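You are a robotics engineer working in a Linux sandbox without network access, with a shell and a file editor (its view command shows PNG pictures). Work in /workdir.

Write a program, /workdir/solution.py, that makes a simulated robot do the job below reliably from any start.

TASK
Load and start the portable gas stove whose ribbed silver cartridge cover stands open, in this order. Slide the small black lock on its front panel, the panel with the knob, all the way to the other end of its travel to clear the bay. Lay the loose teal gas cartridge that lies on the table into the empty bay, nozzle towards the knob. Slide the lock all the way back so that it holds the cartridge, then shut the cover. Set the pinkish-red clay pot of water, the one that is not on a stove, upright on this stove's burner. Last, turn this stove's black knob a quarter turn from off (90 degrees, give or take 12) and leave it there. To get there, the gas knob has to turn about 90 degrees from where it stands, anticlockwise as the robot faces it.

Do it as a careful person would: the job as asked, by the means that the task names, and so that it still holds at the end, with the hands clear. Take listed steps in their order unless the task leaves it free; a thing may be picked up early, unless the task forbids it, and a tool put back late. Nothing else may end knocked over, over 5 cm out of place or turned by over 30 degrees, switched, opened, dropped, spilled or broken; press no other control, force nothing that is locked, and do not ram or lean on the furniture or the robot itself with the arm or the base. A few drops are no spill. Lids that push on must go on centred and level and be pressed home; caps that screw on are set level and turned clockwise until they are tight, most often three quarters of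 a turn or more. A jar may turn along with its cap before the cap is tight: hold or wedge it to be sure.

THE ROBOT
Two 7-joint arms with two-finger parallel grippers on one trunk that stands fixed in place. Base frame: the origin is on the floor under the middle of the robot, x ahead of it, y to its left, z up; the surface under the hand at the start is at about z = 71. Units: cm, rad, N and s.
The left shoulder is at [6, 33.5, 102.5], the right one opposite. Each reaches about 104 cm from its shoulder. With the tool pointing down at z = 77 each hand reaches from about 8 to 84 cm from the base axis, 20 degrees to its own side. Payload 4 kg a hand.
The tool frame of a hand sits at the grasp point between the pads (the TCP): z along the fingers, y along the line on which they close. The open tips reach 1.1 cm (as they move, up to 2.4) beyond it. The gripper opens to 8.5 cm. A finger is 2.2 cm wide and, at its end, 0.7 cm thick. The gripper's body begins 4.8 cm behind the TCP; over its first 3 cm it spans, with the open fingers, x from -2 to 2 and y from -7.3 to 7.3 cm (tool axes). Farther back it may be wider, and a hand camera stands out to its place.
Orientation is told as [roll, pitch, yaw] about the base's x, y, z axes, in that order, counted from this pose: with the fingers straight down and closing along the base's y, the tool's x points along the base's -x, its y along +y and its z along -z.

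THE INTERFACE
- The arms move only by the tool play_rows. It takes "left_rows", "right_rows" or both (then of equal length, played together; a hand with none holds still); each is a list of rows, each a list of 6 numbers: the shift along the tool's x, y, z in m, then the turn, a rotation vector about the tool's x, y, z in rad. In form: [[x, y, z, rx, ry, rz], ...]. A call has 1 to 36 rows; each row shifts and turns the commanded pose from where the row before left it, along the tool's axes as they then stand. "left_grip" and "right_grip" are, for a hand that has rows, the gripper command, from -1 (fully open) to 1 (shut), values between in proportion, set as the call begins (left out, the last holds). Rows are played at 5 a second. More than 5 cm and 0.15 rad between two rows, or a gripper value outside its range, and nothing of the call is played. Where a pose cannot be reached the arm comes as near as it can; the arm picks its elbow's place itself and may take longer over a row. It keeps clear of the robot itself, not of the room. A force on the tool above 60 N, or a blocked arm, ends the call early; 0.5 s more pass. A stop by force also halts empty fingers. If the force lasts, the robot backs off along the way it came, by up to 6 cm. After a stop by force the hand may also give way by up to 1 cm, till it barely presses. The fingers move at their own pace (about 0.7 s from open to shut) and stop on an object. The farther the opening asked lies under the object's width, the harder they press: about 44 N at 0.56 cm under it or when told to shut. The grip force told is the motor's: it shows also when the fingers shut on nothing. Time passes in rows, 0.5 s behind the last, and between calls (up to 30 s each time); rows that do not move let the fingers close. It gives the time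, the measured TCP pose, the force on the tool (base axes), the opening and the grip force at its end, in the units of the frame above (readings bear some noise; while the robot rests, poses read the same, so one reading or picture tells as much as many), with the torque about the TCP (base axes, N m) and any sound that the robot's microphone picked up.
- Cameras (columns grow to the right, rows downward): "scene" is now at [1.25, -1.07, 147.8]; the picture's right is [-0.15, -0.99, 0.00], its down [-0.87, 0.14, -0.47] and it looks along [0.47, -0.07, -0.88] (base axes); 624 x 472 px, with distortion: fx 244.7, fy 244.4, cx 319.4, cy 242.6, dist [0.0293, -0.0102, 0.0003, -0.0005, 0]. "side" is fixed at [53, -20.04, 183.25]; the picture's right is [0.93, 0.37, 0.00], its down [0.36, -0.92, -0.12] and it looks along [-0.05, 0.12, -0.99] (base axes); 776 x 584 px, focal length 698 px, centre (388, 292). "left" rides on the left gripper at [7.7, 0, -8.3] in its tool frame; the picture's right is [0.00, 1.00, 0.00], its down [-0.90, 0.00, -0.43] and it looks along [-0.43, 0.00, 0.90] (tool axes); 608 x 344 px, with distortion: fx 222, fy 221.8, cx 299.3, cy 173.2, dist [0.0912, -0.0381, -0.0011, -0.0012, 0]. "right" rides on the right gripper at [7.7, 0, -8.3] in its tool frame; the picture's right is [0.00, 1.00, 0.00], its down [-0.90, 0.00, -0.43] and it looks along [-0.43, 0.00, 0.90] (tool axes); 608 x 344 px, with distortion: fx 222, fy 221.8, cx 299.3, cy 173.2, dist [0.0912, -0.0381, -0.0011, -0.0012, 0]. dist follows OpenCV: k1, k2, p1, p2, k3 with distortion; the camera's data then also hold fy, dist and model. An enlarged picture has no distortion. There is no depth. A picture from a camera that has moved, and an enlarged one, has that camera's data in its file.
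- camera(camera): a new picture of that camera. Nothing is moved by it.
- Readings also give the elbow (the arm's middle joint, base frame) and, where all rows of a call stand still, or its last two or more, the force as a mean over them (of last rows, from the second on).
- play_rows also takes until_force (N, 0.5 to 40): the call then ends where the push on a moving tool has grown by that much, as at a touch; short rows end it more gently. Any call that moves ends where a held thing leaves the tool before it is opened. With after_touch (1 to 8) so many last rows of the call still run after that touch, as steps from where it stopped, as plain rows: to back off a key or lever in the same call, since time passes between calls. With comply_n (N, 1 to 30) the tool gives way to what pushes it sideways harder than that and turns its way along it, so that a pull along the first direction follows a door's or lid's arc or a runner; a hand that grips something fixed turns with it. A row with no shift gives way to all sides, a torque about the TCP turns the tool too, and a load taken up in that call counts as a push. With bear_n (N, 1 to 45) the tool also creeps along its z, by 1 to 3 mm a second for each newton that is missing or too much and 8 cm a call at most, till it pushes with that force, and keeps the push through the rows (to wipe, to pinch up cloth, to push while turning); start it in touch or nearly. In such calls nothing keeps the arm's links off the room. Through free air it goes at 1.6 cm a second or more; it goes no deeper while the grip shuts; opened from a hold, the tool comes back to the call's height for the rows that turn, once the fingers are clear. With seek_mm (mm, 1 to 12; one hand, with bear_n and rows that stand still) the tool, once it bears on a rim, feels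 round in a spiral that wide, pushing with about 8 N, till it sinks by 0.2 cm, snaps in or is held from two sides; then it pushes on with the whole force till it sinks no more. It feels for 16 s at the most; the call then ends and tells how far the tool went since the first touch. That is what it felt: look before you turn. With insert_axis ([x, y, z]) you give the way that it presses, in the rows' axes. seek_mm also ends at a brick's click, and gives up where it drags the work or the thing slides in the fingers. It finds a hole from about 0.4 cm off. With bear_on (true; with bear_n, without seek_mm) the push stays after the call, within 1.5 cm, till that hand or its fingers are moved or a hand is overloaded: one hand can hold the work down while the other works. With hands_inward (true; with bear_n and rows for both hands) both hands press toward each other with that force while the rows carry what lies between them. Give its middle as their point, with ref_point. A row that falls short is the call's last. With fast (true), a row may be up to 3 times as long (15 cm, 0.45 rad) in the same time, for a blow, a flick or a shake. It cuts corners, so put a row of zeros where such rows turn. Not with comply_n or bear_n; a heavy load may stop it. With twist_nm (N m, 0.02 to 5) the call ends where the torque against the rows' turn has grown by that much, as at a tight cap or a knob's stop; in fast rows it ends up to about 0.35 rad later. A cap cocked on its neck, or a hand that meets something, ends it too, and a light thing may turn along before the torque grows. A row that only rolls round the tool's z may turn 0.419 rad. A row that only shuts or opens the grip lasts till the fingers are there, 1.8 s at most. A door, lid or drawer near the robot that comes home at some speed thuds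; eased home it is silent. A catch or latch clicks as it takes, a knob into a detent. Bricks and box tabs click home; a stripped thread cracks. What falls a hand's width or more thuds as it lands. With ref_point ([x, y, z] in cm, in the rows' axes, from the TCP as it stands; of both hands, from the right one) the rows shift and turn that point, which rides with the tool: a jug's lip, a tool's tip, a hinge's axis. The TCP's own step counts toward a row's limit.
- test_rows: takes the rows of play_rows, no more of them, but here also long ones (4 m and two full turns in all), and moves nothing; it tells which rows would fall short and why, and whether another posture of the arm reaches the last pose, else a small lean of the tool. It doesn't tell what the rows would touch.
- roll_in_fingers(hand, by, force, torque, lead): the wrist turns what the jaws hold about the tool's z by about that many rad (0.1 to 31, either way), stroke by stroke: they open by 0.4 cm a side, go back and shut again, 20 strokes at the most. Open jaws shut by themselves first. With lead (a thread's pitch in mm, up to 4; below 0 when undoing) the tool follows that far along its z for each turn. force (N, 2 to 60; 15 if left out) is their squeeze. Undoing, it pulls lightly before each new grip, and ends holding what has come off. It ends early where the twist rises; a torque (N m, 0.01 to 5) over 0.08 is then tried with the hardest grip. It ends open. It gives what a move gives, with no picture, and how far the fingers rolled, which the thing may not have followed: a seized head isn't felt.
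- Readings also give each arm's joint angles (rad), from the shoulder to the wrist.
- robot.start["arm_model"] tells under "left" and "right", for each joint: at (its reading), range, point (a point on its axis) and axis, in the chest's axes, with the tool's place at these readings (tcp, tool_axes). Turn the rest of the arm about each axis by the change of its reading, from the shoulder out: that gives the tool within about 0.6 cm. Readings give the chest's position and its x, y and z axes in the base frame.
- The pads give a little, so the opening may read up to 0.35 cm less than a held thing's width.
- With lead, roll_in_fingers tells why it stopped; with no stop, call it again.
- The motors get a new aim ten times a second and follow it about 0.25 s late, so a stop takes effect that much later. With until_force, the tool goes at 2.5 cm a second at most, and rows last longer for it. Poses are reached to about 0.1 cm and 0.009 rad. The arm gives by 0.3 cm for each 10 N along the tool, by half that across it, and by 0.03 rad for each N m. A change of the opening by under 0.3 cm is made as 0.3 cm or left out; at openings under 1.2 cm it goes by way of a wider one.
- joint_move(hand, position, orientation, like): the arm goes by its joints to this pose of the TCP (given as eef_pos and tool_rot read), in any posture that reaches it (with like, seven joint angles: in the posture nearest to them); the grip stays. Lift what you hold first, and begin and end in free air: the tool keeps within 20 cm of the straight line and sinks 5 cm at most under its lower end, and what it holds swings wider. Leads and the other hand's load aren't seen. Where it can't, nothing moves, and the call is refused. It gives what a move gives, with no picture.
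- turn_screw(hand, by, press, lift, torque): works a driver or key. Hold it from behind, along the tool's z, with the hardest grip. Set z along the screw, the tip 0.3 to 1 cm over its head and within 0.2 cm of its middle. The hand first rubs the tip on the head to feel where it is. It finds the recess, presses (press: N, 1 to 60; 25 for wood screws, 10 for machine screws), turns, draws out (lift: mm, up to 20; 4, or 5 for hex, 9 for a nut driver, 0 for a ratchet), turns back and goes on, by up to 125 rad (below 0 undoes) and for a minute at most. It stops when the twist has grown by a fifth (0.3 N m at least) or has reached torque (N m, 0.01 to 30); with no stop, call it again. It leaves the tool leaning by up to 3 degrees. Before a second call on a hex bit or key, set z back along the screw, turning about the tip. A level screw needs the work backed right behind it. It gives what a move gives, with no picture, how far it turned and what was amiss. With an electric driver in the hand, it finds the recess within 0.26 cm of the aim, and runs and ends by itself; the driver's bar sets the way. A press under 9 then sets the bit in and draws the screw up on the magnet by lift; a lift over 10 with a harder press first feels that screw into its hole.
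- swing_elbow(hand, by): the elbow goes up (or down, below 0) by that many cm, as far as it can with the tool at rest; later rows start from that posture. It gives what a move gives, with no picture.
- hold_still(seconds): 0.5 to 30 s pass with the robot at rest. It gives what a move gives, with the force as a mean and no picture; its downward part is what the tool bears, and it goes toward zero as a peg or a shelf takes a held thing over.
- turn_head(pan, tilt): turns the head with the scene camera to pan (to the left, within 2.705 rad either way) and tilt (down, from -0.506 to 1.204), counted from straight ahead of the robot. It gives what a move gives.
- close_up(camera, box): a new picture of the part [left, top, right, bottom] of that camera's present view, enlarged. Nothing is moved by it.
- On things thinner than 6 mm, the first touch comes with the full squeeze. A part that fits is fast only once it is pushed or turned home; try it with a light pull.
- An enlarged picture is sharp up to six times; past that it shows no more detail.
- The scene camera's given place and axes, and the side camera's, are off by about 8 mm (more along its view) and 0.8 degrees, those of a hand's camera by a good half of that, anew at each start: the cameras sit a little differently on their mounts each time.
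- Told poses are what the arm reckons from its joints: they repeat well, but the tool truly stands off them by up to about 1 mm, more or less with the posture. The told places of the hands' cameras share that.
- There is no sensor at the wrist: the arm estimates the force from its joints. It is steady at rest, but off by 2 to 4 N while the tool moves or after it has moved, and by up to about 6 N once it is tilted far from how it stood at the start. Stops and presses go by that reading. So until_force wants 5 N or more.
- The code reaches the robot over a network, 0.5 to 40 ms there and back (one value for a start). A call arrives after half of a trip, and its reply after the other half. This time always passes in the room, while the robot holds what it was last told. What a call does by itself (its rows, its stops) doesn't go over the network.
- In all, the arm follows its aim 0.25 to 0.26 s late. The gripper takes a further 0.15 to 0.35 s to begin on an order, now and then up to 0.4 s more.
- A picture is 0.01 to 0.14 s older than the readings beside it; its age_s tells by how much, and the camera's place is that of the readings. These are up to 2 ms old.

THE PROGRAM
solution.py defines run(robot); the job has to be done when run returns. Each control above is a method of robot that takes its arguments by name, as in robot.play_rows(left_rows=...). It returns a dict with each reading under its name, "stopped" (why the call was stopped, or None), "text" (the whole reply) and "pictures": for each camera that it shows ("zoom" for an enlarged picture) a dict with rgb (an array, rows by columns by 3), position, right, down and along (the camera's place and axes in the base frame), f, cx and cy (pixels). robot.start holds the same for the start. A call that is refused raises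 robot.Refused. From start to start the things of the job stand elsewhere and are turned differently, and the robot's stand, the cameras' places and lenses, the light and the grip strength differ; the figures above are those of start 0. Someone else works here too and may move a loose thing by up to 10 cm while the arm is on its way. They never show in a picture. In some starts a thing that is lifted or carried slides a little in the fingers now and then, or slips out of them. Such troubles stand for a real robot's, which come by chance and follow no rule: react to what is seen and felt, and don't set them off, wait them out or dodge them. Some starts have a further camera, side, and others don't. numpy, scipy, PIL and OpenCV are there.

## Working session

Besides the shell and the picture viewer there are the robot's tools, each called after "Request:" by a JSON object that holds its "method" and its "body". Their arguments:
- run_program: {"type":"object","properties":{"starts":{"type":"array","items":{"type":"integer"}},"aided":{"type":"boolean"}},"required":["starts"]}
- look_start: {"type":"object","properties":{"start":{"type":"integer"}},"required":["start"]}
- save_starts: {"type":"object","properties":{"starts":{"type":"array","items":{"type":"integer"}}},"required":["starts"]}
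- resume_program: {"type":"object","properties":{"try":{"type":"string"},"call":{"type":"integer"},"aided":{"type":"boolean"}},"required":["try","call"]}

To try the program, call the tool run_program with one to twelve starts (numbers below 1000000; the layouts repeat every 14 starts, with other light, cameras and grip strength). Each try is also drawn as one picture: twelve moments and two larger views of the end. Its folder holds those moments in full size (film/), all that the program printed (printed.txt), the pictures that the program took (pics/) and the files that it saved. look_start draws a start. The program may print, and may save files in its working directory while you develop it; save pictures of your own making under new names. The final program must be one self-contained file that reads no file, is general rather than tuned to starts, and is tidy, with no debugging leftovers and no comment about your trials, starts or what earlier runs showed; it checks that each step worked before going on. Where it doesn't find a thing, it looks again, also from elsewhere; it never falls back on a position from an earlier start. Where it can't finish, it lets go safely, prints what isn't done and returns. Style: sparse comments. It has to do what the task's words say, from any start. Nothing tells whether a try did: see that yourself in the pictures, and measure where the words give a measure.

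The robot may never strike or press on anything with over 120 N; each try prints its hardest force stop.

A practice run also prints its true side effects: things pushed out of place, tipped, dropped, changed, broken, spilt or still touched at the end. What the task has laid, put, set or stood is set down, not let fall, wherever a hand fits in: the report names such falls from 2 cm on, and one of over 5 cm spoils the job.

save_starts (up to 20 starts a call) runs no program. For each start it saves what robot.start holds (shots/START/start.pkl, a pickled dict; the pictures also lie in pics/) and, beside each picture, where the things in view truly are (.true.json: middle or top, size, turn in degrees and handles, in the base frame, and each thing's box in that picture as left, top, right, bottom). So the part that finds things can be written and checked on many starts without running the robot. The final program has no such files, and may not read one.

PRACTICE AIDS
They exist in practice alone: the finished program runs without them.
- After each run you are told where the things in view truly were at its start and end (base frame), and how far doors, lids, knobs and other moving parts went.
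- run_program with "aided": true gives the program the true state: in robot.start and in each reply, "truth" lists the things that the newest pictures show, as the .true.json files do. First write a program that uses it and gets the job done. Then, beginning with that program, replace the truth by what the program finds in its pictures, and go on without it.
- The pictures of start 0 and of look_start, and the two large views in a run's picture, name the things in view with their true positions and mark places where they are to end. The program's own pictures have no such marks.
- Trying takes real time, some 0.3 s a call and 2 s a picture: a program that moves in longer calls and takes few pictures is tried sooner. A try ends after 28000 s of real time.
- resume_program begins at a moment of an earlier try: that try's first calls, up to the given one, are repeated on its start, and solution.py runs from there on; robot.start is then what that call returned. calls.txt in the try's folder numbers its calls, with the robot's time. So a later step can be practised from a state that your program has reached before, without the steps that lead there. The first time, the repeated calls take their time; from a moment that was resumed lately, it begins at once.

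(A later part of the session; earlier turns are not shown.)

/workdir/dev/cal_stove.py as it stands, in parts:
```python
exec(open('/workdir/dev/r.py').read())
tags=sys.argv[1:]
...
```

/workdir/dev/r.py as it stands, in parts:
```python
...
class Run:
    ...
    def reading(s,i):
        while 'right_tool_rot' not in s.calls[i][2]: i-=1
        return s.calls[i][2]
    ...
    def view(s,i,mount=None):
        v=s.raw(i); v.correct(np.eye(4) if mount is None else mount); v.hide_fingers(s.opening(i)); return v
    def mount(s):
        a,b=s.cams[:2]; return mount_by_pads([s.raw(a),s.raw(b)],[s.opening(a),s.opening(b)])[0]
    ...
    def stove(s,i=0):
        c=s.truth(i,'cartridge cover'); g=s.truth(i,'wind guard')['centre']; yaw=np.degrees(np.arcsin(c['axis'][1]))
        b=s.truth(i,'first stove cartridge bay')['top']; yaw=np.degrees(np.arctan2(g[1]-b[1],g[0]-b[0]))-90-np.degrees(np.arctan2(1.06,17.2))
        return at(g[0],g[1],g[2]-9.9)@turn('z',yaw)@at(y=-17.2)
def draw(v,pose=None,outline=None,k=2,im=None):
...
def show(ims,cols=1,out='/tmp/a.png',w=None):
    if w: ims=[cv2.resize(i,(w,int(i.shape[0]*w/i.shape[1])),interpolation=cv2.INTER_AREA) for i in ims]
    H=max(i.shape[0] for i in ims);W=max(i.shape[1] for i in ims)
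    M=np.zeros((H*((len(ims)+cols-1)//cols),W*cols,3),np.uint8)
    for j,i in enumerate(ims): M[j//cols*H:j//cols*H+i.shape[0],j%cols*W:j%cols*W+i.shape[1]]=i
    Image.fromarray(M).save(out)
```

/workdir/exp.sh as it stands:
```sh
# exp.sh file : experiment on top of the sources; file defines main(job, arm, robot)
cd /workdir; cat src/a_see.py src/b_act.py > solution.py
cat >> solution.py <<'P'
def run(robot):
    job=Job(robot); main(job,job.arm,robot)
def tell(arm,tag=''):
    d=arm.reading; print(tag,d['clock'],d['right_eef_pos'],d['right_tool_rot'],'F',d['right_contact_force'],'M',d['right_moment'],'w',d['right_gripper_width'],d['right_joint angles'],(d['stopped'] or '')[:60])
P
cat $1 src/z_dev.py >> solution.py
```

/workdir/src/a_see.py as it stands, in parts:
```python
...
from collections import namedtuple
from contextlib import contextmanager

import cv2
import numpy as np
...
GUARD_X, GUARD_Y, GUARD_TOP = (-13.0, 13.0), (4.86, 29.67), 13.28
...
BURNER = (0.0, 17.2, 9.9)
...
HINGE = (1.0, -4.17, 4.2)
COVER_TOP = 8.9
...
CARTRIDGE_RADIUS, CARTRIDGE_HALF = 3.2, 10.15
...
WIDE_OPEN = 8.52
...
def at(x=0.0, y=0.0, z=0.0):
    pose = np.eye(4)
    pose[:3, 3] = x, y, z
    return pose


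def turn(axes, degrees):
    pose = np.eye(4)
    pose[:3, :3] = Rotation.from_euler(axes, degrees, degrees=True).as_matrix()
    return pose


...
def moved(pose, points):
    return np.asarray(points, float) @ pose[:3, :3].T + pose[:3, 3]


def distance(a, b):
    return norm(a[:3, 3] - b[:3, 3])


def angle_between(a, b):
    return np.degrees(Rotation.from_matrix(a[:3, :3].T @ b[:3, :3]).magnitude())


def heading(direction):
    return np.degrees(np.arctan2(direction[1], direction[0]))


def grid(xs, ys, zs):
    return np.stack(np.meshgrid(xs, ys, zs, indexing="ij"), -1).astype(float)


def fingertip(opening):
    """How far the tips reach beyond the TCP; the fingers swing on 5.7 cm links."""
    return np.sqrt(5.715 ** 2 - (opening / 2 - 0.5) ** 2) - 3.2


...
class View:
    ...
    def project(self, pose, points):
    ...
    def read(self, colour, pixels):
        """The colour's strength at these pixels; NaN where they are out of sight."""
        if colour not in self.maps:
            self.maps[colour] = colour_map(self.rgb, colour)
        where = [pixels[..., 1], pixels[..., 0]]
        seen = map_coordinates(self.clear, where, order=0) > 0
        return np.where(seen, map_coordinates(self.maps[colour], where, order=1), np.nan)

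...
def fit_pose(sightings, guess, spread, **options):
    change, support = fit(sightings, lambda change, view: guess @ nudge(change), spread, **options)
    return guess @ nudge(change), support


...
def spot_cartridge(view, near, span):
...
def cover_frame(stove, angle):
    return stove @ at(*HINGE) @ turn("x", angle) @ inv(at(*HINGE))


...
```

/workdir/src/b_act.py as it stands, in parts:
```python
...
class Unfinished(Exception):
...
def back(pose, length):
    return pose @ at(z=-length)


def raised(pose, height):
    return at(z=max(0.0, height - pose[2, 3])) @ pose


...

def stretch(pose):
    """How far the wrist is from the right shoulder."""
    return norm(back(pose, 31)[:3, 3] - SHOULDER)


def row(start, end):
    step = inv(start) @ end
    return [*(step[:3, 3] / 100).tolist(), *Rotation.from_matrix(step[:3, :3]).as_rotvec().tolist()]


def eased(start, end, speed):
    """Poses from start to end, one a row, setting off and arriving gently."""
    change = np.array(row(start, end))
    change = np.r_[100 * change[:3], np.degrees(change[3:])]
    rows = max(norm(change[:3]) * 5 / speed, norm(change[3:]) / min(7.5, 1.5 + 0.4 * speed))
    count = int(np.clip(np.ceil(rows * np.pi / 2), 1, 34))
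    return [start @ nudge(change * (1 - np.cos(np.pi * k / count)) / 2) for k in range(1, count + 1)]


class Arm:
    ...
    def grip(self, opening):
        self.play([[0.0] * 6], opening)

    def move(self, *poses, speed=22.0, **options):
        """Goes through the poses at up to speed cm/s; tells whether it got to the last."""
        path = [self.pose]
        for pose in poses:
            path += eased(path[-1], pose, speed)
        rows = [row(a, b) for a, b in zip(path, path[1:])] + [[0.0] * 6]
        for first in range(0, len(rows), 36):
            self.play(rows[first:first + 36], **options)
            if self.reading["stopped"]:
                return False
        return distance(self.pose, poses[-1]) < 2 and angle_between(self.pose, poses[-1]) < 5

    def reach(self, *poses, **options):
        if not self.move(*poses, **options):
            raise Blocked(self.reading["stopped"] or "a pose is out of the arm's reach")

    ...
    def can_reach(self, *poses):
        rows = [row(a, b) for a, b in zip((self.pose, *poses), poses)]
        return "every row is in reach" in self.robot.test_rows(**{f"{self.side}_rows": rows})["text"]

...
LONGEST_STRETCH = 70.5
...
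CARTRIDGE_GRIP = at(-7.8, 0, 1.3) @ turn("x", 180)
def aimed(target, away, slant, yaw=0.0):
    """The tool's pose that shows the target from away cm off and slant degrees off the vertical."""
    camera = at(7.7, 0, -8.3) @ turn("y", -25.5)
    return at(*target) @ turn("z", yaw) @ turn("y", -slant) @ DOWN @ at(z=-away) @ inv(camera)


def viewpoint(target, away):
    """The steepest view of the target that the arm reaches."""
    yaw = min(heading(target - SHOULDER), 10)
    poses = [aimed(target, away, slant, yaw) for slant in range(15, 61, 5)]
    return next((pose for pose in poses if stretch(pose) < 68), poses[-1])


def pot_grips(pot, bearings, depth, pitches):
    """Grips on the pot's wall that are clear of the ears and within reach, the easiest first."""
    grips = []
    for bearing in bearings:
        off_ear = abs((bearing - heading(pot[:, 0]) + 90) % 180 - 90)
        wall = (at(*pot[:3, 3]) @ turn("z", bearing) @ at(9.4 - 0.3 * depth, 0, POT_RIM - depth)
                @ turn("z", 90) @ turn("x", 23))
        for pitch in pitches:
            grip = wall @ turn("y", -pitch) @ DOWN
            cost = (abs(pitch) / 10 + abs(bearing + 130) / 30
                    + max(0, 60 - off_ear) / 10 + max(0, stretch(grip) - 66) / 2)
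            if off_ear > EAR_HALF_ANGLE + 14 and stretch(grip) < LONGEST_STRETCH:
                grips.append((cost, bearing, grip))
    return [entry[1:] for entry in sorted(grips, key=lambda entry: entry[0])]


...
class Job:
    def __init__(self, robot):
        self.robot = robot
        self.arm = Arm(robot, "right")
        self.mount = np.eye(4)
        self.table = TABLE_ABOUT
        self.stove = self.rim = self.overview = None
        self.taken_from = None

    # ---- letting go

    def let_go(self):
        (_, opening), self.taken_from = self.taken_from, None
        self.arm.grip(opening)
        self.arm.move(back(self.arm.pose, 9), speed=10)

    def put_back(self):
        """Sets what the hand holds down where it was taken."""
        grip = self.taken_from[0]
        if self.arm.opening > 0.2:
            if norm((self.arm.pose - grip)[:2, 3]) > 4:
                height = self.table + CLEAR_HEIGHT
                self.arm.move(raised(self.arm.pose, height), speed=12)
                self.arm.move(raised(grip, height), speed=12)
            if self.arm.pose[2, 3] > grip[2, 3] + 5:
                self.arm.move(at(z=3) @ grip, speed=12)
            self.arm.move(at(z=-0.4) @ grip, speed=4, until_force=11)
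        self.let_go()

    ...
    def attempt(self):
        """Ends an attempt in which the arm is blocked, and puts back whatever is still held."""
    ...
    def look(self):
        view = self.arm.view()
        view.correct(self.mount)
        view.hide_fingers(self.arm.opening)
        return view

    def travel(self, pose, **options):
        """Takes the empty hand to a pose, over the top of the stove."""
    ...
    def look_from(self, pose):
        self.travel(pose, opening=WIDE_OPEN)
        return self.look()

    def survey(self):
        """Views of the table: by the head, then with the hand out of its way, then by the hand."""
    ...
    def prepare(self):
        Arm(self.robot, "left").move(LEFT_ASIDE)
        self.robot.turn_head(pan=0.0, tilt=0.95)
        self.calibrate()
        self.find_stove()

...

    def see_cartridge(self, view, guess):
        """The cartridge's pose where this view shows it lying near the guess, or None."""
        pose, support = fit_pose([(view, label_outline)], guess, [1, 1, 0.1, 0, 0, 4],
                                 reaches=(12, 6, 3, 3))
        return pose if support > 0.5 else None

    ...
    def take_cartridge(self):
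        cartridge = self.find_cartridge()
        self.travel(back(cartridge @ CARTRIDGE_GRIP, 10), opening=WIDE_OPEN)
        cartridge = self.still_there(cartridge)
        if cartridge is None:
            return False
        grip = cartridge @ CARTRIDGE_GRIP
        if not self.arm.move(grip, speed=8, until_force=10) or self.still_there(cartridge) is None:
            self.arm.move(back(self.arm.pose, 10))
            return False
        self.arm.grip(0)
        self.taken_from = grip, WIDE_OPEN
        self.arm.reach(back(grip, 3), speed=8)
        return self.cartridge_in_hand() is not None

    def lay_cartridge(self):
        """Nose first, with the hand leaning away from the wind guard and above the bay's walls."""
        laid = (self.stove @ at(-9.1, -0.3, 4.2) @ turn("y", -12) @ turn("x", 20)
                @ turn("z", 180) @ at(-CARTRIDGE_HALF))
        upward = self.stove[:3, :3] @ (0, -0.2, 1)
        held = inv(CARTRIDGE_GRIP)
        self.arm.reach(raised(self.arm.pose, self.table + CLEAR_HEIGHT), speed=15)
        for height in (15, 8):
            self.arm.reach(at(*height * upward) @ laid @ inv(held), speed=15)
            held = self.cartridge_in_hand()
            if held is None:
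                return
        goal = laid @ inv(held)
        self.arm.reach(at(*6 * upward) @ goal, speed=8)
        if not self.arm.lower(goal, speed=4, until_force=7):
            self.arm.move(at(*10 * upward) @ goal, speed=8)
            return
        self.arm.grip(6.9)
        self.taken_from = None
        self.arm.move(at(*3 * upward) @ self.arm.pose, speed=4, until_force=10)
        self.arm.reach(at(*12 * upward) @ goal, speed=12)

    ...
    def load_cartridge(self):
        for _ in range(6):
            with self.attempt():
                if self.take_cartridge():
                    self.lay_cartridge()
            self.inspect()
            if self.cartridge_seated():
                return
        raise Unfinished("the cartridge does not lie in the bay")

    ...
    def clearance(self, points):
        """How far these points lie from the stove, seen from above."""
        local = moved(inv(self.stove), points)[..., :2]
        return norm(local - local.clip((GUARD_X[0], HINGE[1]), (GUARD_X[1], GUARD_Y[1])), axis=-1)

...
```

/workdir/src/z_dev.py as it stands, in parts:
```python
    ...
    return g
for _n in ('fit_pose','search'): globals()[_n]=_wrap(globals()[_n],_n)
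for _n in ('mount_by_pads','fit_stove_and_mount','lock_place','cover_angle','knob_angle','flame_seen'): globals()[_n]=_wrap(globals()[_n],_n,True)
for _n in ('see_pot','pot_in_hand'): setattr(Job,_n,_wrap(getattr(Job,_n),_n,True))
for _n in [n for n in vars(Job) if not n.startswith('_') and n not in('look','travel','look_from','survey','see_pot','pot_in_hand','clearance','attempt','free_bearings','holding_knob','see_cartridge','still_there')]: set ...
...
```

```bash
cd /workdir; ./lg 020_start10 'slide_lock' 75; echo; ./lg 020_start11 'find_cartridge' 32
```

```text
 39.5 #34 == slide_lock None
 39.5 #35   camera scene
 39.5 #35 search (0.59 [61.60 -18.20 74.35 | 0.0 0.0 0.0])
 43.1 #37   rows 12 {g -1.0} [60.12, -18.52, 94.71] F [-1.8, -1.0, 1.4] w 8.53 
 43.1 #38   camera right
 43.1 #38 search (0.65 [61.44 -17.00 74.35 | 0.0 0.0 0.0])
 43.1 #38 fit_pose ([57.98 -17.00 74.25 | 0.0 0.0 179.9] 1.00)
 43.1 #38 == find_cartridge [57.98 -17.00 74.25 | 0.0 0.0 179.9]
 44.9 #40   rows 5 {g -1.0} [65.83, -17.01, 94.15] F [-1.2, -0.1, 0.7] w 8.53 
 46.4 #41   rows 5  [65.73, -16.99, 85.52] F [-0.9, 0.9, 2.4] w 8.53 
 46.4 #42   camera right
 46.4 #42 fit_pose ([57.93 -17.03 74.17 | 0.0 0.0 179.9] 1.00)
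 51.4 #43   rows 11 {uf: 10} [65.72, -17.02, 75.51] F [-0.5, -2.2, 1.4] w 8.53 
 51.4 #44   camera right
 51.4 #44 fit_pose ([57.90 -17.01 74.24 | 0.0 0.0 -180.0] 1.00)
 53.3 #45   rows 1 {g 1.0} [65.72, -17.06, 75.48] F [0.9, -1.8, 1.7] w 6.44 
 54.6 #46   rows 4  [65.82, -17.02, 78.51] F [-0.8, 0.5, -4.1] w 6.44 
 54.6 #47   camera right cartridge=([57.9, -17.0, 77.2], -90.0, 90)
 54.6 #47 fit_pose ([57.99 -17.00 77.21 | 0.0 0.7 179.7] 1.00)
 54.6 #47 == cartridge_in_hand [7.84 -0.02 1.28 | -180.0 -0.5 -0.0]
 54.6 #47 == take_cartridge True
 56.7 #48   rows 10  [65.74, -16.97, 92.35] F [-0.3, 0.6, -0.2] w 3.28 STOP 8 held thing left the tool; the commanded pose is now the
 59.4 #49   rows 11  [65.75, -17.13, 78.5] F [0.6, 0.1, 2.4] w 0.0 
 61.8 #50   rows 8 {uf: 11} [65.72, -16.95, 75.06] F [0.8, 1.2, 2.3] w 0.0 
 63.5 #51   rows 1 {g -1.0} [65.72, -16.95, 75.06] F [0.1, 1.2, 2.6] w 8.53 
 65.9 #52   rows 9  [65.76, -16.97, 84.08] F [0.5, -0.2, -1.1] w 8.53 
 65.9 #52 == let_go None
 65.9 #52 == put_back None
 67.4 #53   rows 5  [65.72, -16.92, 94.12] F [-1.4, 0.3, -1.0] w 8.53 
 70.6 #55   rows 13 {g -1.0} [44.97, 6.11, 96.08] F [1.4, 0.6, -0.3] w 8.53 
 70.6 #56   camera right cartridge=([57.9, -9.5, 74.3], 105.0, 90)
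 70.6 #56 fit_pose ([55.39 4.03 71.15 | 0.0 0.0 5.2] 1.00)
 70.6 #56 == inspect None
 70.6 #56 fit_pose ([56.36 3.89 76.30 | 0.0 0.0 -174.7] 0.17)
 70.6 #56 == cartridge_seated False
 70.6 #57   camera scene
 70.6 #57 search (0.45 [62.00 -12.20 74.35 | 0.0 0.0 0.0])
 73.8 #59   rows 10 {g -1.0} [60.54, -12.53, 94.6] F [0.7, 0.2, 0.2] w 8.53 
 73.8 #60   camera right
 73.8 #60 search (0.56 [60.86 -8.80 74.35 | 0.0 0.0 18.0])
 73.8 #60 fit_pose ([58.13 -9.50 74.20 | 0.0 0.0 -164.7] 1.00)
 73.8 #60 == find_cartridge [58.13 -9.50 74.20 | 0.0 0.0 -164.7]
 75.3 #62   rows 4 {g -1.0} [65.63, -7.28, 94.2] F [-0.6, -1.4, -1.0] w 8.53 
 76.8 #63   rows 5  [65.69, -7.54, 85.51] F [1.3, -0.7, 1.3] w 8.53 
 76.8 #64   camera right
 76.8 #64 fit_pose ([58.12 -9.50 74.07 | 0.0 0.0 -164.6] 0.92)
 81.3 #65   rows 11 {uf: 10} [65.72, -7.38, 77.55] F [0.5, -0.4, 1.7] w 8.53 STOP 8 touch
 82.8 #66   rows 5  [65.64, -7.37, 87.58] F [0.3, 0.0, 0.3] w 8.53 
 82.8 #66 == take_cartridge False
 84.2 #67   rows 4  [65.61, -7.43, 94.08] F [0.3, -0.7, 0.5] w 8.53 
 86.7 #69   rows 10 {g -1.0} [45.0, 6.25, 96.2] F [1.1, 1.5, 1.1] w 8.53 
 86.7 #70   camera right
 86.7 #70 fit_pose ([55.29 3.96 71.15 | 0.0 0.0 5.1] 1.00)
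 86.7 #70 == inspect None
 86.7 #70 fit_pose ([56.76 3.83 76.30 | 0.0 0.0 -173.8] 0.18)
 86.7 #70 == cartridge_seated False
 86.7 #71   camera scene
 86.7 #71 search (0.45 [62.00 -12.20 74.35 | 0.0 0.0 0.0])
 90.2 #73   rows 10 {g -1.0} [60.49, -12.57, 94.72] F [0.9, 1.9, 0.2] w 8.53 
 90.2 #74   camera right
 90.2 #74 search (0.56 [60.86 -8.80 74.35 | 0.0 0.0 18.0])
 90.2 #74 fit_pose ([58.12 -9.50 74.21 | 0.0 0.0 -164.6] 1.00)
 90.2 #74 == find_cartridge [58.12 -9.50 74.21 | 0.0 0.0 -164.6]
 91.7 #76   rows 4 {g -1.0} [65.67, -7.36, 94.14] F [-0.7, -2.1, 0.1] w 8.53 
 93.3 #77   rows 5  [65.62, -7.45, 85.55] F [1.1, 1.0, 1.4] w 8.53 
 93.3 #78   camera right
 93.3 #78 fit_pose ([58.13 -9.50 74.09 | 0.0 0.0 -164.7] 0.92)
 97.8 #79   rows 11 {uf: 10} [65.69, -7.37, 77.54] F [-0.7, -1.5, 0.7] w 8.53 STOP 9 touch
 99.3 #80   rows 5  [65.64, -7.37, 87.58] F [-1.3, -1.6, -0.3] w 8.53 
 99.3 #80 == take_cartridge False
100.6 #81   rows 4  [65.62, -7.44, 94.14] F [0.0, 1.6, -0.5] w 8.53 
103.2 #83   rows 10 {g -1.0} [45.1, 6.31, 95.99] F [0.8, 0.7, 0.4] w 8.53 
103.2 #84   camera right
103.2 #84 fit_pose ([55.21 3.87 71.15 | 0.0 0.0 5.2] 1.00)
103.2 #84 == inspect None

 44.6 #38 == find_cartridge [52.79 -17.05 74.25 | 0.0 0.0 -179.9]
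 46.2 #40   rows 5 {g -1.0} [60.65, -17.04, 94.11] F [-1.4, -0.2, -0.6] w 8.5 
 47.8 #41   rows 5  [60.57, -16.97, 85.49] F [-0.8, -0.5, 0.6] w 8.5 
 47.8 #42   camera right
 47.8 #42 fit_pose ([52.79 -17.07 74.32 | 0.0 0.0 -179.8] 1.00)
 52.7 #43   rows 11 {uf: 10} [60.54, -17.03, 75.62] F [0.3, 0.0, 0.9] w 8.5 
 52.7 #44   camera right
 52.7 #44 fit_pose ([52.79 -17.04 74.30 | 0.0 0.0 -179.8] 1.00)
 54.6 #45   rows 1 {g 1.0} [60.63, -17.03, 75.65] F [0.0, 0.0, -0.5] w 6.44 
 55.9 #46   rows 4  [60.53, -17.1, 78.57] F [-0.8, -0.8, -4.5] w 6.44 
 55.9 #47   camera right cartridge=([52.8, -17.0, 77.2], -90.0, 90)
 55.9 #47 fit_pose ([52.74 -17.08 77.25 | -0.2 -0.5 179.8] 1.00)
 55.9 #47 == cartridge_in_hand [7.79 -0.00 1.32 | -180.0 0.5 0.1]
 55.9 #47 == take_cartridge True
 58.5 #48   rows 10  [60.68, -17.08, 94.07] F [-0.2, -1.1, -6.5] w 6.44 
 60.1 #49   rows 11  [59.83, -9.92, 94.47] F [-0.5, -1.4, -1.0] w 1.4 STOP 5 held thing left the tool; the commanded pose is now the heard: thud
 61.0 #50   rows 2  [59.86, -9.88, 94.45] F [-0.7, -1.5, -1.3] w 0.0 
 62.8 #51   rows 6  [60.56, -17.15, 94.11] F [-0.2, 1.4, -1.9] w 0.0 
 65.7 #52   rows 12  [60.56, -17.04, 78.61] F [-1.4, -0.8, -0.1] w 0.0 
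 68.0 #53   rows 8 {uf: 11} [60.59, -17.07, 75.18] F [0.3, 0.0, 0.0] w 0.0 
 69.5 #54   rows 1 {g -1.0} [60.59, -17.03, 75.21] F [0.1, -0.6, -0.6] w 8.53 
 71.9 #55   rows 9  [60.52, -17.07, 84.19] F [-1.0, -0.3, -3.6] w 8.53 
 71.9 #55 == let_go None
 71.9 #55 == put_back None
 73.4 #56   rows 5  [60.51, -17.04, 94.07] F [-1.9, -0.1, -2.5] w 8.53 
 76.5 #58   rows 13 {g -1.0} [39.88, 6.15, 96.13] F [0.2, -1.6, -1.8] w 8.53 
 76.5 #59   camera right cartridge=([53.4, -7.8, 74.3], 93.0, 90)
 76.5 #59 fit_pose ([49.99 4.04 71.04 | 0.0 0.0 4.6] 1.00)
 76.5 #59 == inspect None
 76.5 #59 fit_pose ([51.43 3.77 76.19 | 0.0 0.0 -173.3] 0.15)
 76.5 #59 == cartridge_seated False
 76.5 #60   camera scene
```

View /workdir/runs/020_start11/film.png

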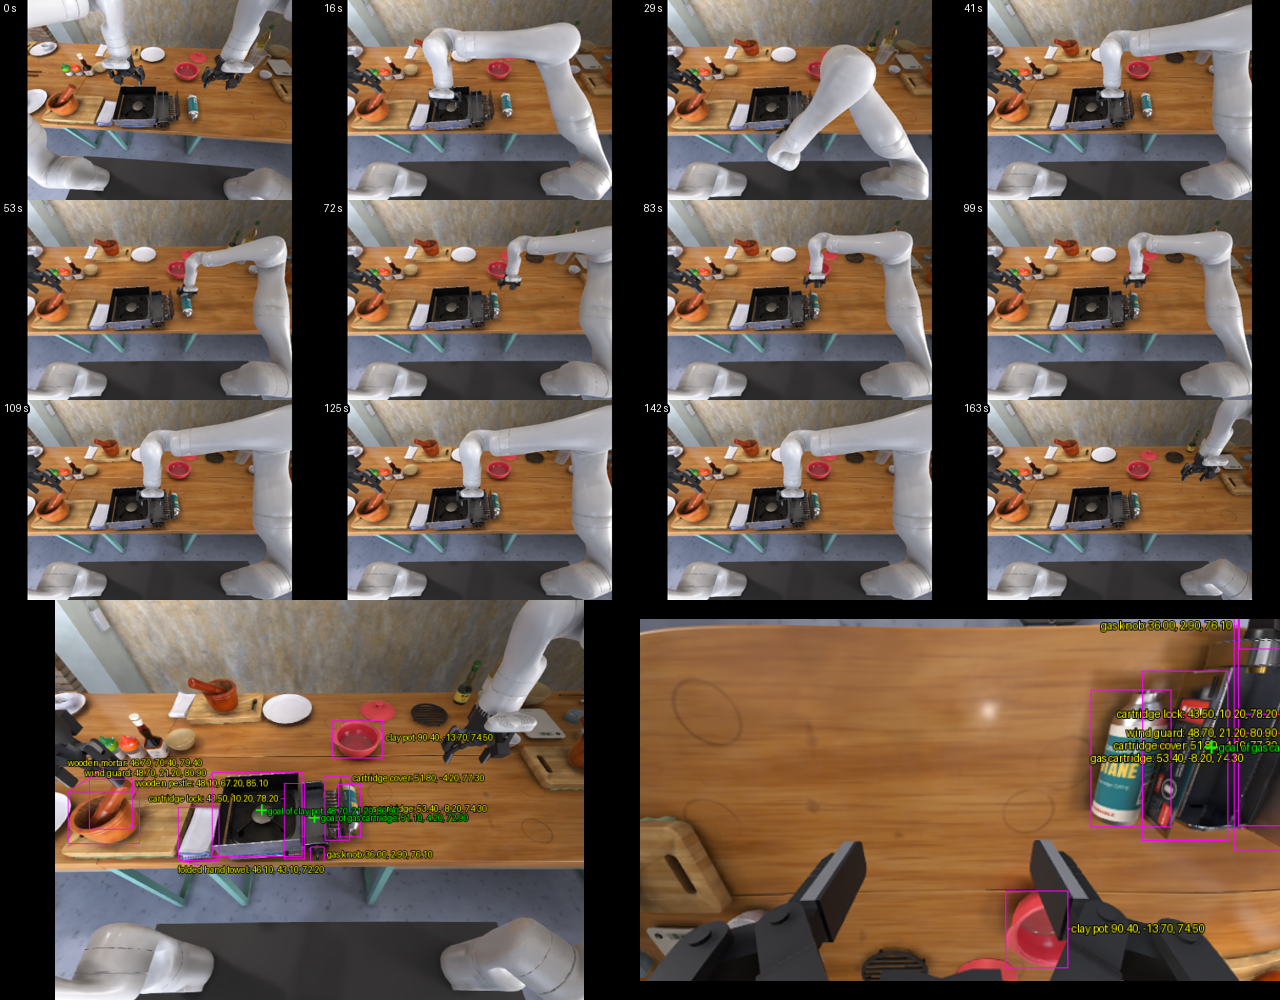

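```bash
cd /workdir; sed -n 40,50p runs/020_start11/calls.txt | cut -c1-150; cat > /tmp/e.py <<'E'
def main(job,arm,robot):
    def tr(tag):
        t=robot._r.camera(camera='right')['truth']
        o=[o for o in t if o['name']=='gas cartridge']
        print(tag,arm.reading['clock'],arm.reading['right_eef_pos'],arm.opening,arm.reading['right_grip_force'],[(x['centre'],x['yaw'],x['tilt']) for x in o],(arm.reading['stopped'] or '')[:60])
    arm.move(at(z=5)@arm.pose)
    arm.move(at(-7.0,0,-6.3)@arm.pose,speed=8)
    arm.grip(0); tr('grip')
    g=arm.pose
    arm.move(back(g,3),speed=8); tr('up')
    arm.move(raised(g,94),speed=15); tr('high')
    arm.move(at(0,12,0)@raised(g,94),speed=15); tr('over')
    arm.move(raised(g,94),speed=15); tr('back')
    arm.move(at(0,-12,0)@raised(g,94),speed=15); tr('over')
E
sh exp.sh /tmp/e.py
```

```text
40 46.2 s play_rows
41 47.8 s play_rows
42 47.8 s camera
43 52.7 s play_rows
44 52.7 s camera
45 54.6 s play_rows
46 55.9 s play_rows
47 55.9 s camera
48 58.5 s play_rows
49 60.1 s play_rows
50 61.0 s play_rows
```

Request:
{"method": "resume_program", "body": {"try": "020_start11", "call": 44, "aided": true}}

```text
start 11: the program ran to its end; ended at 67 s after 14 calls; force stops 0; side effects: none; picture: runs/021_start11/film.png
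truly, at the start (base frame, cm): cartridge lock middle [43.9, 6.1, 78.2], slid to 4.2 (shut 0.0, open 4.2); gas cartridge middle [52.8, -17.0, 74.2], turned -90.0 degrees; first stove cartridge bay top [51.1, 4.2, 72.9], turned -86.0 degrees; cartridge cover middle [51.8, -4.2, 77.3], turned to 100.0 degrees (shut 0.0, open 100.0); clay pot middle [90.4, -13.7, 74.5], turned -80.0 degrees; first stove burner top [48.7, 21.2, 80.9], turned -86.0 degrees; gas knob middle [36.0, 2.9, 76.1], turned to 0.0 degrees (shut 0.0, open 100.0); wind guard middle [48.7, 21.2, 80.9], turned -86.0 degrees; gas stove middle [49.0, 16.4, 76.0], turned -86.0 degrees; folded hand towel middle [46.1, 43.1, 72.2], its own corners [[36.7, 48.3, 71.3], [36.6, 47.5, 71.9], [35.7, 46.6, 72.4], [37.3, 48.3, 73.0]], 27% lying open
truly, at the end (base frame, cm): cartridge lock middle [43.5, 10.2, 78.2], slid to -0.0 (shut 0.0, open 4.2); gas cartridge middle [53.4, -10.1, 74.3], turned -90.0 degrees; first stove cartridge bay top [51.1, 4.2, 72.9], turned -86.0 degrees; cartridge cover middle [51.8, -4.2, 77.3], turned to 100.0 degrees (shut 0.0, open 100.0); clay pot middle [90.4, -13.7, 74.5], turned -80.0 degrees; first stove burner top [48.7, 21.2, 80.9], turned -86.0 degrees; gas knob middle [36.0, 2.9, 76.1], turned to 0.0 degrees (shut 0.0, open 100.0); wooden pestle middle [48.1, 67.2, 85.1], turned -100.0 degrees; folded hand towel middle [46.1, 43.1, 72.2], its own corners [[36.7, 48.3, 71.3], [36.6, 47.5, 71.9], [35.7, 46.6, 72.4], [37.3, 48.3, 73.0]], 27% lying open; wind guard middle [48.7, 21.2, 80.9], turned -86.0 degrees; wooden mortar middle [46.7, 70.4, 79.4], turned -50.0 degrees
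truly, parts that move: cartridge lock slides from 0 (shut) to 42 (open) mm: 42 at the start, -0 to 42 on the way, -0 at the end; cartridge cover turns from 0 (shut) to 100 (open) degrees: 100 at the start, 100 to 100 on the way, 100 at the end; gas knob turns from 0 (shut) to 100 (open) degrees: 0 at the start, 0 to 0 on the way, 0 at the end
grip 58.4 [53.63, -16.99, 74.41] 6.41 39.5 [([52.8, -17.0, 74.2], -90.0, 90)] 
up 59.7 [53.56, -17.02, 77.4] 6.41 39.3 [([52.8, -17.0, 77.2], -90.0, 90)] 
high 62.3 [53.72, -17.04, 93.99] 6.41 39.6 [([52.9, -17.1, 93.8], -90.0, 90)] 
over 63.7 [53.62, -10.07, 94.0] 0.4 1.6 [([53.4, -11.3, 74.3], -90.0, 90)] stopped in row 4 (right hand): the held thing left the tool;
back 65.3 [53.63, -17.06, 94.05] 0.0 32.2 [([53.4, -10.1, 74.3], -90.0, 90)] 
over 67.4 [53.62, -28.99, 93.99] 0.0 31.9 [([53.4, -10.1, 74.3], -90.0, 90)]
```

```bash
cd /workdir; cat > /tmp/v.py <<'E'
exec(open('/workdir/dev/r.py').read())
R=Run('020_start11'); m=R.mount(); st=R.stove(20)
B=[(st,(-13,-4.2,0),(13,29.7,4.3)),(st,(-13,3.6,0),(13,29.7,6.5)),(st,(-6.5,10.7,0),(6.5,23.7,9.9)),(st,(-13,-4.2,0),(-9.5,4.9,8.5)),(st,(11.7,-4.2,0),(13,4.9,8.5)),(cover_frame(st,100),(-10,-4.17,4.2),(12,4.5,8.9))]
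ims=[]
for i in [19,23,R.cams[R.cams.index(59)+1]]:
    v=R.view(i,m); im=draw(v); 
    for f,lo,hi in B:
        g=grid(*zip(lo,hi)); p=v.project(f,g)*2+.5
        for ax in range(3):
            a=np.take(p,0,ax).reshape(-1,2); b=np.take(p,1,ax).reshape(-1,2)
            for u,w in zip(a,b): cv2.line(im,tuple(np.int32(u)),tuple(np.int32(w)),(0,255,0),1,cv2.LINE_AA)
    ims.append(im[:560,250:1150])
show(ims,1)
E
python /tmp/v.py
```

```text
(no output)
```

View /tmp/a.png

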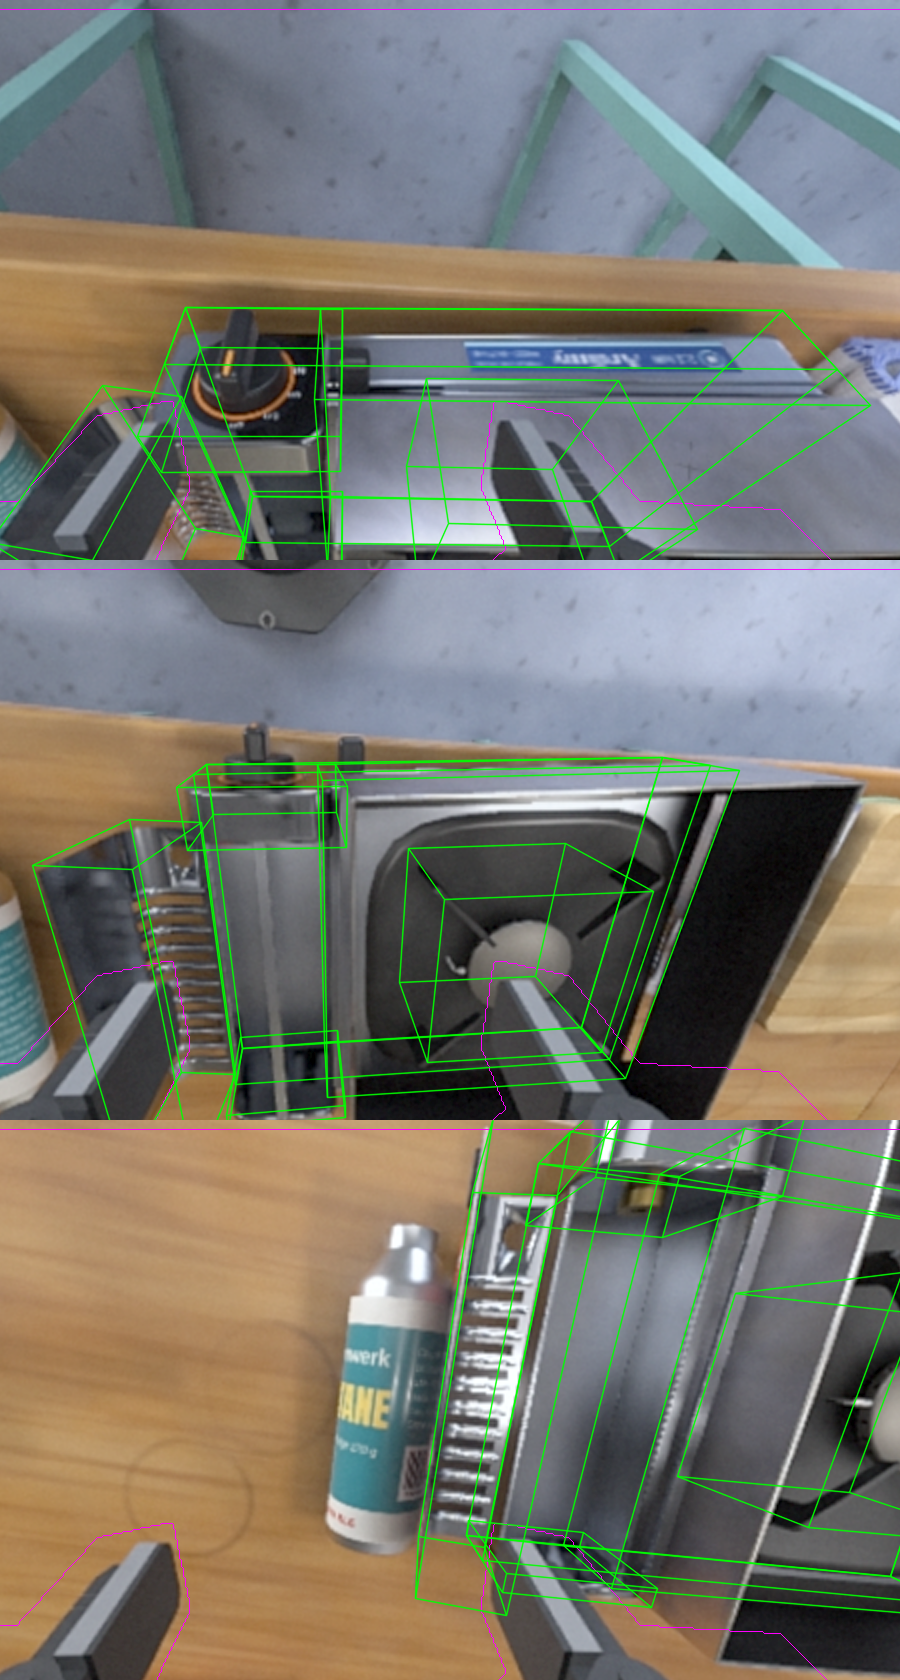

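```bash
cd /workdir; python - <<'E'
s=open('src/b_act.py').read()
def rep(a,b,n=1):
    global s
    assert s.count(a)>=1,a
    s=s.replace(a,b)
rep('''def stretch(pose):''','''def wrist_turn(pose):
    """The hand's turn about the vertical, counted so that the wrist's stop lies at both ends."""
    return (heading(pose[:, 1]) + 210) % 360 - 300


def stretch(pose):''')
rep('''def eased(start, end, speed):''','''def legs(start, poses):
    """Start and end of each leg through the poses; long turns go round the wrist's stop."""
    for pose in poses:
        swing = wrist_turn(pose) - wrist_turn(start)
        if abs(swing) > 140:
            halfway = turn("z", swing / 2) @ start
            halfway[:3, 3] = (start + pose)[:3, 3] / 2
            yield start, halfway
            start = halfway
        yield start, pose
        start = pose


def eased(start, end, speed):''')
rep('''        for pose in poses:
            path += eased(path[-1], pose, speed)
''','''        for start, end in legs(path[0], poses):
            path += eased(start, end, speed)
''')
rep('''        rows = [row(a, b) for a, b in zip((self.pose, *poses), poses)]
''','''        rows = [row(*leg) for leg in legs(self.pose, poses)]
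''')
rep('''def pot_grips(''','''def hand_points(opening):
    """Points that fill the fingers, the gripper's body and its camera, in the tool frame."""
    half, tip = opening / 2, fingertip(opening)
    points = [grid(np.arange(2, 10), np.arange(-4.5, 4.6, 0.5), [-7, -9, -11]).reshape(-1, 3)]
    for rise in np.arange(0, 12, 0.5):
        inner, depth = (half, 1.1) if rise < 4 else (0, 2)
        outer = min(half + 0.7 + 0.2 * rise + 0.7 * max(0, rise - 3.5), 7.3)
        ys = np.linspace(inner, outer, int(2 * (outer - inner)) + 2)
        points.append(grid(np.linspace(-depth, depth, 7), np.r_[-ys, ys], [tip - rise]).reshape(-1, 3))
    return np.vstack(points)


def headroom(stove, grip, points):
    """How far the hand keeps from the table and the open stove; below zero where it would hit."""
    (front, rear), (right, left) = GUARD_X, GUARD_Y
    body = [((-999, -999, -99), (999, 999, 0)), ((front, HINGE[1], 0), (rear, left, 5)),
            ((-6.5, 10.7, 0), (6.5, 23.7, BURNER[2])),
            ((-16, HINGE[1], 0), (-9.5, right, 8.5)), ((11.7, HINGE[1], 0), (rear, right, 8.5))]
    body += [((x - 0.2, right, 0), (x + 0.2, left, GUARD_TOP)) for x in GUARD_X]
    body += [((front, y - 0.2, 0), (rear, y + 0.2, GUARD_TOP)) for y in GUARD_Y]
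    cover = [((-10, *HINGE[1:]), (12, 4.5, COVER_TOP))]
    gaps = []
    for frame, boxes in ((stove, body), (cover_frame(stove, 100), cover)):
        local = moved(inv(frame) @ grip, points)
        gaps += [np.maximum(low - local, local - high).max(1).min() for low, high in boxes]
    return min(gaps)


def pot_grips(''')
a=s.index('    def see_cartridge(self'); b=s.index('    def lay_cartridge(self):')
s=s[:a]+'''    def see_cartridge(self, views, guess):
        """The cartridge's pose where the views show it lying near the guess, and their support."""
        sightings = [(view, label_outline) for view in views]
        pose, support = fit_pose(sightings, guess, [1, 1, 1.5, 0, 10, 4], reaches=(12, 8, 5, 3, 3))
        yaw = turn("z", heading(pose[:, 0]))
        if pose[2, 3] > self.table + CARTRIDGE_RADIUS + 1.5:
            return at(*pose[:3, 3]) @ yaw @ turn("y", -np.degrees(np.arcsin(pose[2, 0]))), support
        flat = at(*pose[:2, 3], self.table + CARTRIDGE_RADIUS) @ yaw
        return fit_pose(sightings, flat, [1, 1, 0.1, 0, 0, 4], reaches=(6, 3, 3))

    def view_cartridge(self, near):
        """Looks for the cartridge near this place, on the table or on the stove, from two sides."""
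        away, heights = (31, [3.2]) if self.clearance(near) > 5 else (38, np.arange(3.2, 17, 2))
        target = np.r_[near[:2], self.table + CARTRIDGE_RADIUS]
        views = [self.look_from(viewpoint(target + (3, 0, 0), away))]
        guesses = [spot_cartridge(views[0], (*near[:2], self.table + z), 18) for z in heights]
        fits = [self.see_cartridge(views, guess) for guess in guesses if guess is not None]
        pose, support = max(fits, key=lambda entry: entry[1], default=(None, 0))
        if support > 0.35 and len(heights) > 1:
            views.append(self.look_from(aimed(pose[:3, 3], 30, 10, -50)))
            pose, support = self.see_cartridge(views, pose)
        return pose if support > 0.45 else None

    def find_cartridge(self):
        for view in self.survey():
            guess = spot_cartridge(view, (60, -15, self.table + CARTRIDGE_RADIUS), 60)
            pose = None if guess is None else self.view_cartridge(guess[:3, 3])
            if pose is not None:
                return pose
        raise Unfinished("the cartridge was not found")

    def cartridge_still_there(self, cartridge):
        pose, support = fit_pose([(self.look(), label_outline)], cartridge, [1, 1, 0.1, 0, 0, 4],
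                                 reaches=(12, 6, 3, 3))
        return pose if support > 0.4 and distance(pose, cartridge) < 0.7 else None

    def cartridge_in_hand(self):
        """The held cartridge's pose in the tool frame, or None."""
        if not 5.8 < self.arm.opening < 6.8:
            return None
        view = self.look()
        pose, support = fit_pose([(view, label_outline)], view.tool @ inv(CARTRIDGE_GRIP),
                                 [1, 0.1, 0.7, 0, 6, 1], reaches=(30, 15, 6, 4))
        return inv(view.tool) @ pose if support > 0.4 else None

    def grasp_cartridge(self, cartridge, hold, opening):
        self.tried.append(cartridge @ hold)
        self.travel(back(cartridge @ hold, 10), opening=opening)
        cartridge = self.cartridge_still_there(cartridge)
        if cartridge is None:
            return False
        grip = cartridge @ hold
        if not self.arm.move(grip, speed=8, until_force=10):
            self.arm.move(back(grip, 10))
            return False
        self.arm.grip(0)
        self.taken_from = grip, opening
        return 5.6 < self.arm.opening < 6.8

    def shift_cartridge(self, cartridge):
        """Brings a cartridge that lies awkwardly to the table beside the stove, nozzle forward."""
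        beside = self.stove @ at(2, -23, CARTRIDGE_RADIUS) @ turn("z", 180)
        choices = []
        for rise, opening in ((0.3, WIDE_OPEN), (1.0, 7.6), (2.5, 7.2)):
            points = hand_points(opening)
            for along, lean, flip in product((-7.5, -4, 0, 4), (0, -20, 20, -32, 32, -42, 42), (0, 180)):
                upright = at(along, 0, rise) @ turn("xz", [180, flip])
                hold = turn("x", lean) @ upright
                grip = cartridge @ hold
                cost = (abs(lean) / 200 + abs(along) / 50 + rise ** 2 / 12
                        - min(headroom(self.stove, grip, points), 0.7)
                        + sum(distance(grip, old) < 1 and angle_between(grip, old) < 8 for old in self.tried))
                if -165 < wrist_turn(grip) < 25 and stretch(grip) < LONGEST_STRETCH:
                    choices.append((cost, rise, opening, hold, upright))
        for _, rise, opening, hold, upright in sorted(choices, key=lambda choice: choice[0])[:10]:
            grip = cartridge @ hold
            if self.arm.can_reach(back(grip, 10), grip):
                break
        else:
            raise Unfinished("the cartridge is out of reach")
        if not self.grasp_cartridge(cartridge, hold, opening):
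            return
        if rise < 2:
            self.arm.reach(back(grip, 3), speed=8)
            self.taken_from = beside @ upright, WIDE_OPEN
        else:
            # Only the tips hold it: it is drawn clear without being lifted.
            self.arm.move(at(*-6 * grip[:2, 2], 0.2) @ grip, speed=5)
            self.let_go()

    def take_cartridge(self):
        cartridge = self.find_cartridge()
        grip = cartridge @ CARTRIDGE_GRIP
        if (headroom(self.stove, grip, hand_points(WIDE_OPEN)) < 0.5 or not -150 < wrist_turn(grip) < 25
                or sum(distance(grip, old) < 1 for old in self.tried) > 1
                or not self.arm.can_reach(back(grip, 10), grip)):
            self.shift_cartridge(cartridge)
            return False
        if not self.grasp_cartridge(cartridge, CARTRIDGE_GRIP, WIDE_OPEN):
            return False
        self.arm.reach(back(self.arm.pose, 3), speed=8)
        return self.cartridge_in_hand() is not None

'''+s[b:]
rep("        self.taken_from = None\n\n    # ---- letting","        self.taken_from = None\n        self.tried = []\n\n    # ---- letting")
rep("if self.arm.opening > 0.2:","self.arm.grip(0)\n        if self.arm.opening > 0.2:")
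rep("        for _ in range(6):\n            with self.attempt():\n                if self.take_cartridge","        for _ in range(12):\n            with self.attempt():\n                if self.take_cartridge")
open('src/b_act.py','w').write(s)
s=open('src/a_see.py').read()
rep('from contextlib import contextmanager\n','from contextlib import contextmanager\nfrom itertools import product\n')
open('src/a_see.py','w').write(s)
d=open('src/z_dev.py').read()
d=d.replace("for _n in ('see_pot',","for _n in ('see_cartridge','see_pot',")
d=d.replace("for _n in ('fit_pose','search')","for _n in ('fit_pose',)")
open('src/z_dev.py','w').write(d)
E
cat > /tmp/e.py <<'E'
def truth(robot,name):
    for c in ('scene','right','side'):
        try: t=robot._r.camera(camera=c)['truth']
        except Exception: continue
        o=[o for o in t if o['name']==name]
        if o: return o[0]
def main(job,arm,robot):
    job.prepare()
    job.load_cartridge()
    print('seated')
E
sh exp.sh /tmp/e.py; python -c "import solution"; grep -n "" runs/020_start11/calls.txt | sed -n 56,60p
```

```text
56:56 73.4 s play_rows
57:57 73.4 s test_rows
58:58 76.5 s play_rows
59:59 76.5 s camera
60:60 76.7 s camera
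```

Request:
{"method": "resume_program", "body": {"try": "020_start11", "call": 56, "aided": true}}

```text
start 11: the program ran to its end; ended at 154 s after 68 calls; force stops 0; side effects: none; picture: runs/022_start11/film.png
truly, at the start (base frame, cm): cartridge lock middle [43.9, 6.1, 78.2], slid to 4.2 (shut 0.0, open 4.2); gas cartridge middle [52.8, -17.0, 74.2], turned -90.0 degrees; first stove cartridge bay top [51.1, 4.2, 72.9], turned -86.0 degrees; cartridge cover middle [51.8, -4.2, 77.3], turned to 100.0 degrees (shut 0.0, open 100.0); clay pot middle [90.4, -13.7, 74.5], turned -80.0 degrees; first stove burner top [48.7, 21.2, 80.9], turned -86.0 degrees; gas knob middle [36.0, 2.9, 76.1], turned to 0.0 degrees (shut 0.0, open 100.0); wind guard middle [48.7, 21.2, 80.9], turned -86.0 degrees; gas stove middle [49.0, 16.4, 76.0], turned -86.0 degrees; folded hand towel middle [46.1, 43.1, 72.2], its own corners [[36.7, 48.3, 71.3], [36.6, 47.5, 71.9], [35.7, 46.6, 72.4], [37.3, 48.3, 73.0]], 27% lying open
truly, at the end (base frame, cm): cartridge lock middle [44.2, 7.6, 78.2], slid to -0.0 (shut 0.0, open 4.2); gas cartridge middle [51.9, 1.8, 76.2], turned -87.0 degrees; first stove cartridge bay top [51.7, 1.4, 72.9], turned -87.0 degrees; cartridge cover middle [52.1, -7.0, 77.3], turned to 100.0 degrees (shut 0.0, open 100.0); clay pot middle [90.4, -13.7, 74.5], turned -80.0 degrees; first stove burner top [49.7, 18.5, 80.9], turned -87.0 degrees; gas knob middle [36.5, 0.5, 76.1], turned to 0.0 degrees (shut 0.0, open 100.0); wind guard middle [49.6, 18.4, 80.9], turned -87.0 degrees; gas stove middle [49.9, 13.7, 76.0], turned -87.0 degrees; wooden pestle middle [48.1, 67.2, 85.1], turned -100.0 degrees; folded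 hand towel middle [46.1, 43.1, 72.2], its own corners [[36.7, 48.3, 71.3], [36.6, 47.5, 71.9], [35.7, 46.6, 72.4], [37.3, 48.3, 73.0]], 27% lying open; wooden mortar middle [46.7, 70.4, 79.4], turned -50.0 degrees
truly, parts that move: cartridge lock slides from 0 (shut) to 42 (open) mm: 42 at the start, -0 to 42 on the way, -0 at the end; cartridge cover turns from 0 (shut) to 100 (open) degrees: 100 at the start, 100 to 100 on the way, 100 at the end; gas knob turns from 0 (shut) to 100 (open) degrees: 0 at the start, 0 to 0 on the way, 0 at the end
Interrupted: stopped in row 4 (right hand): the held thing left the tool; the commanded pose is now the measured one
seated
```

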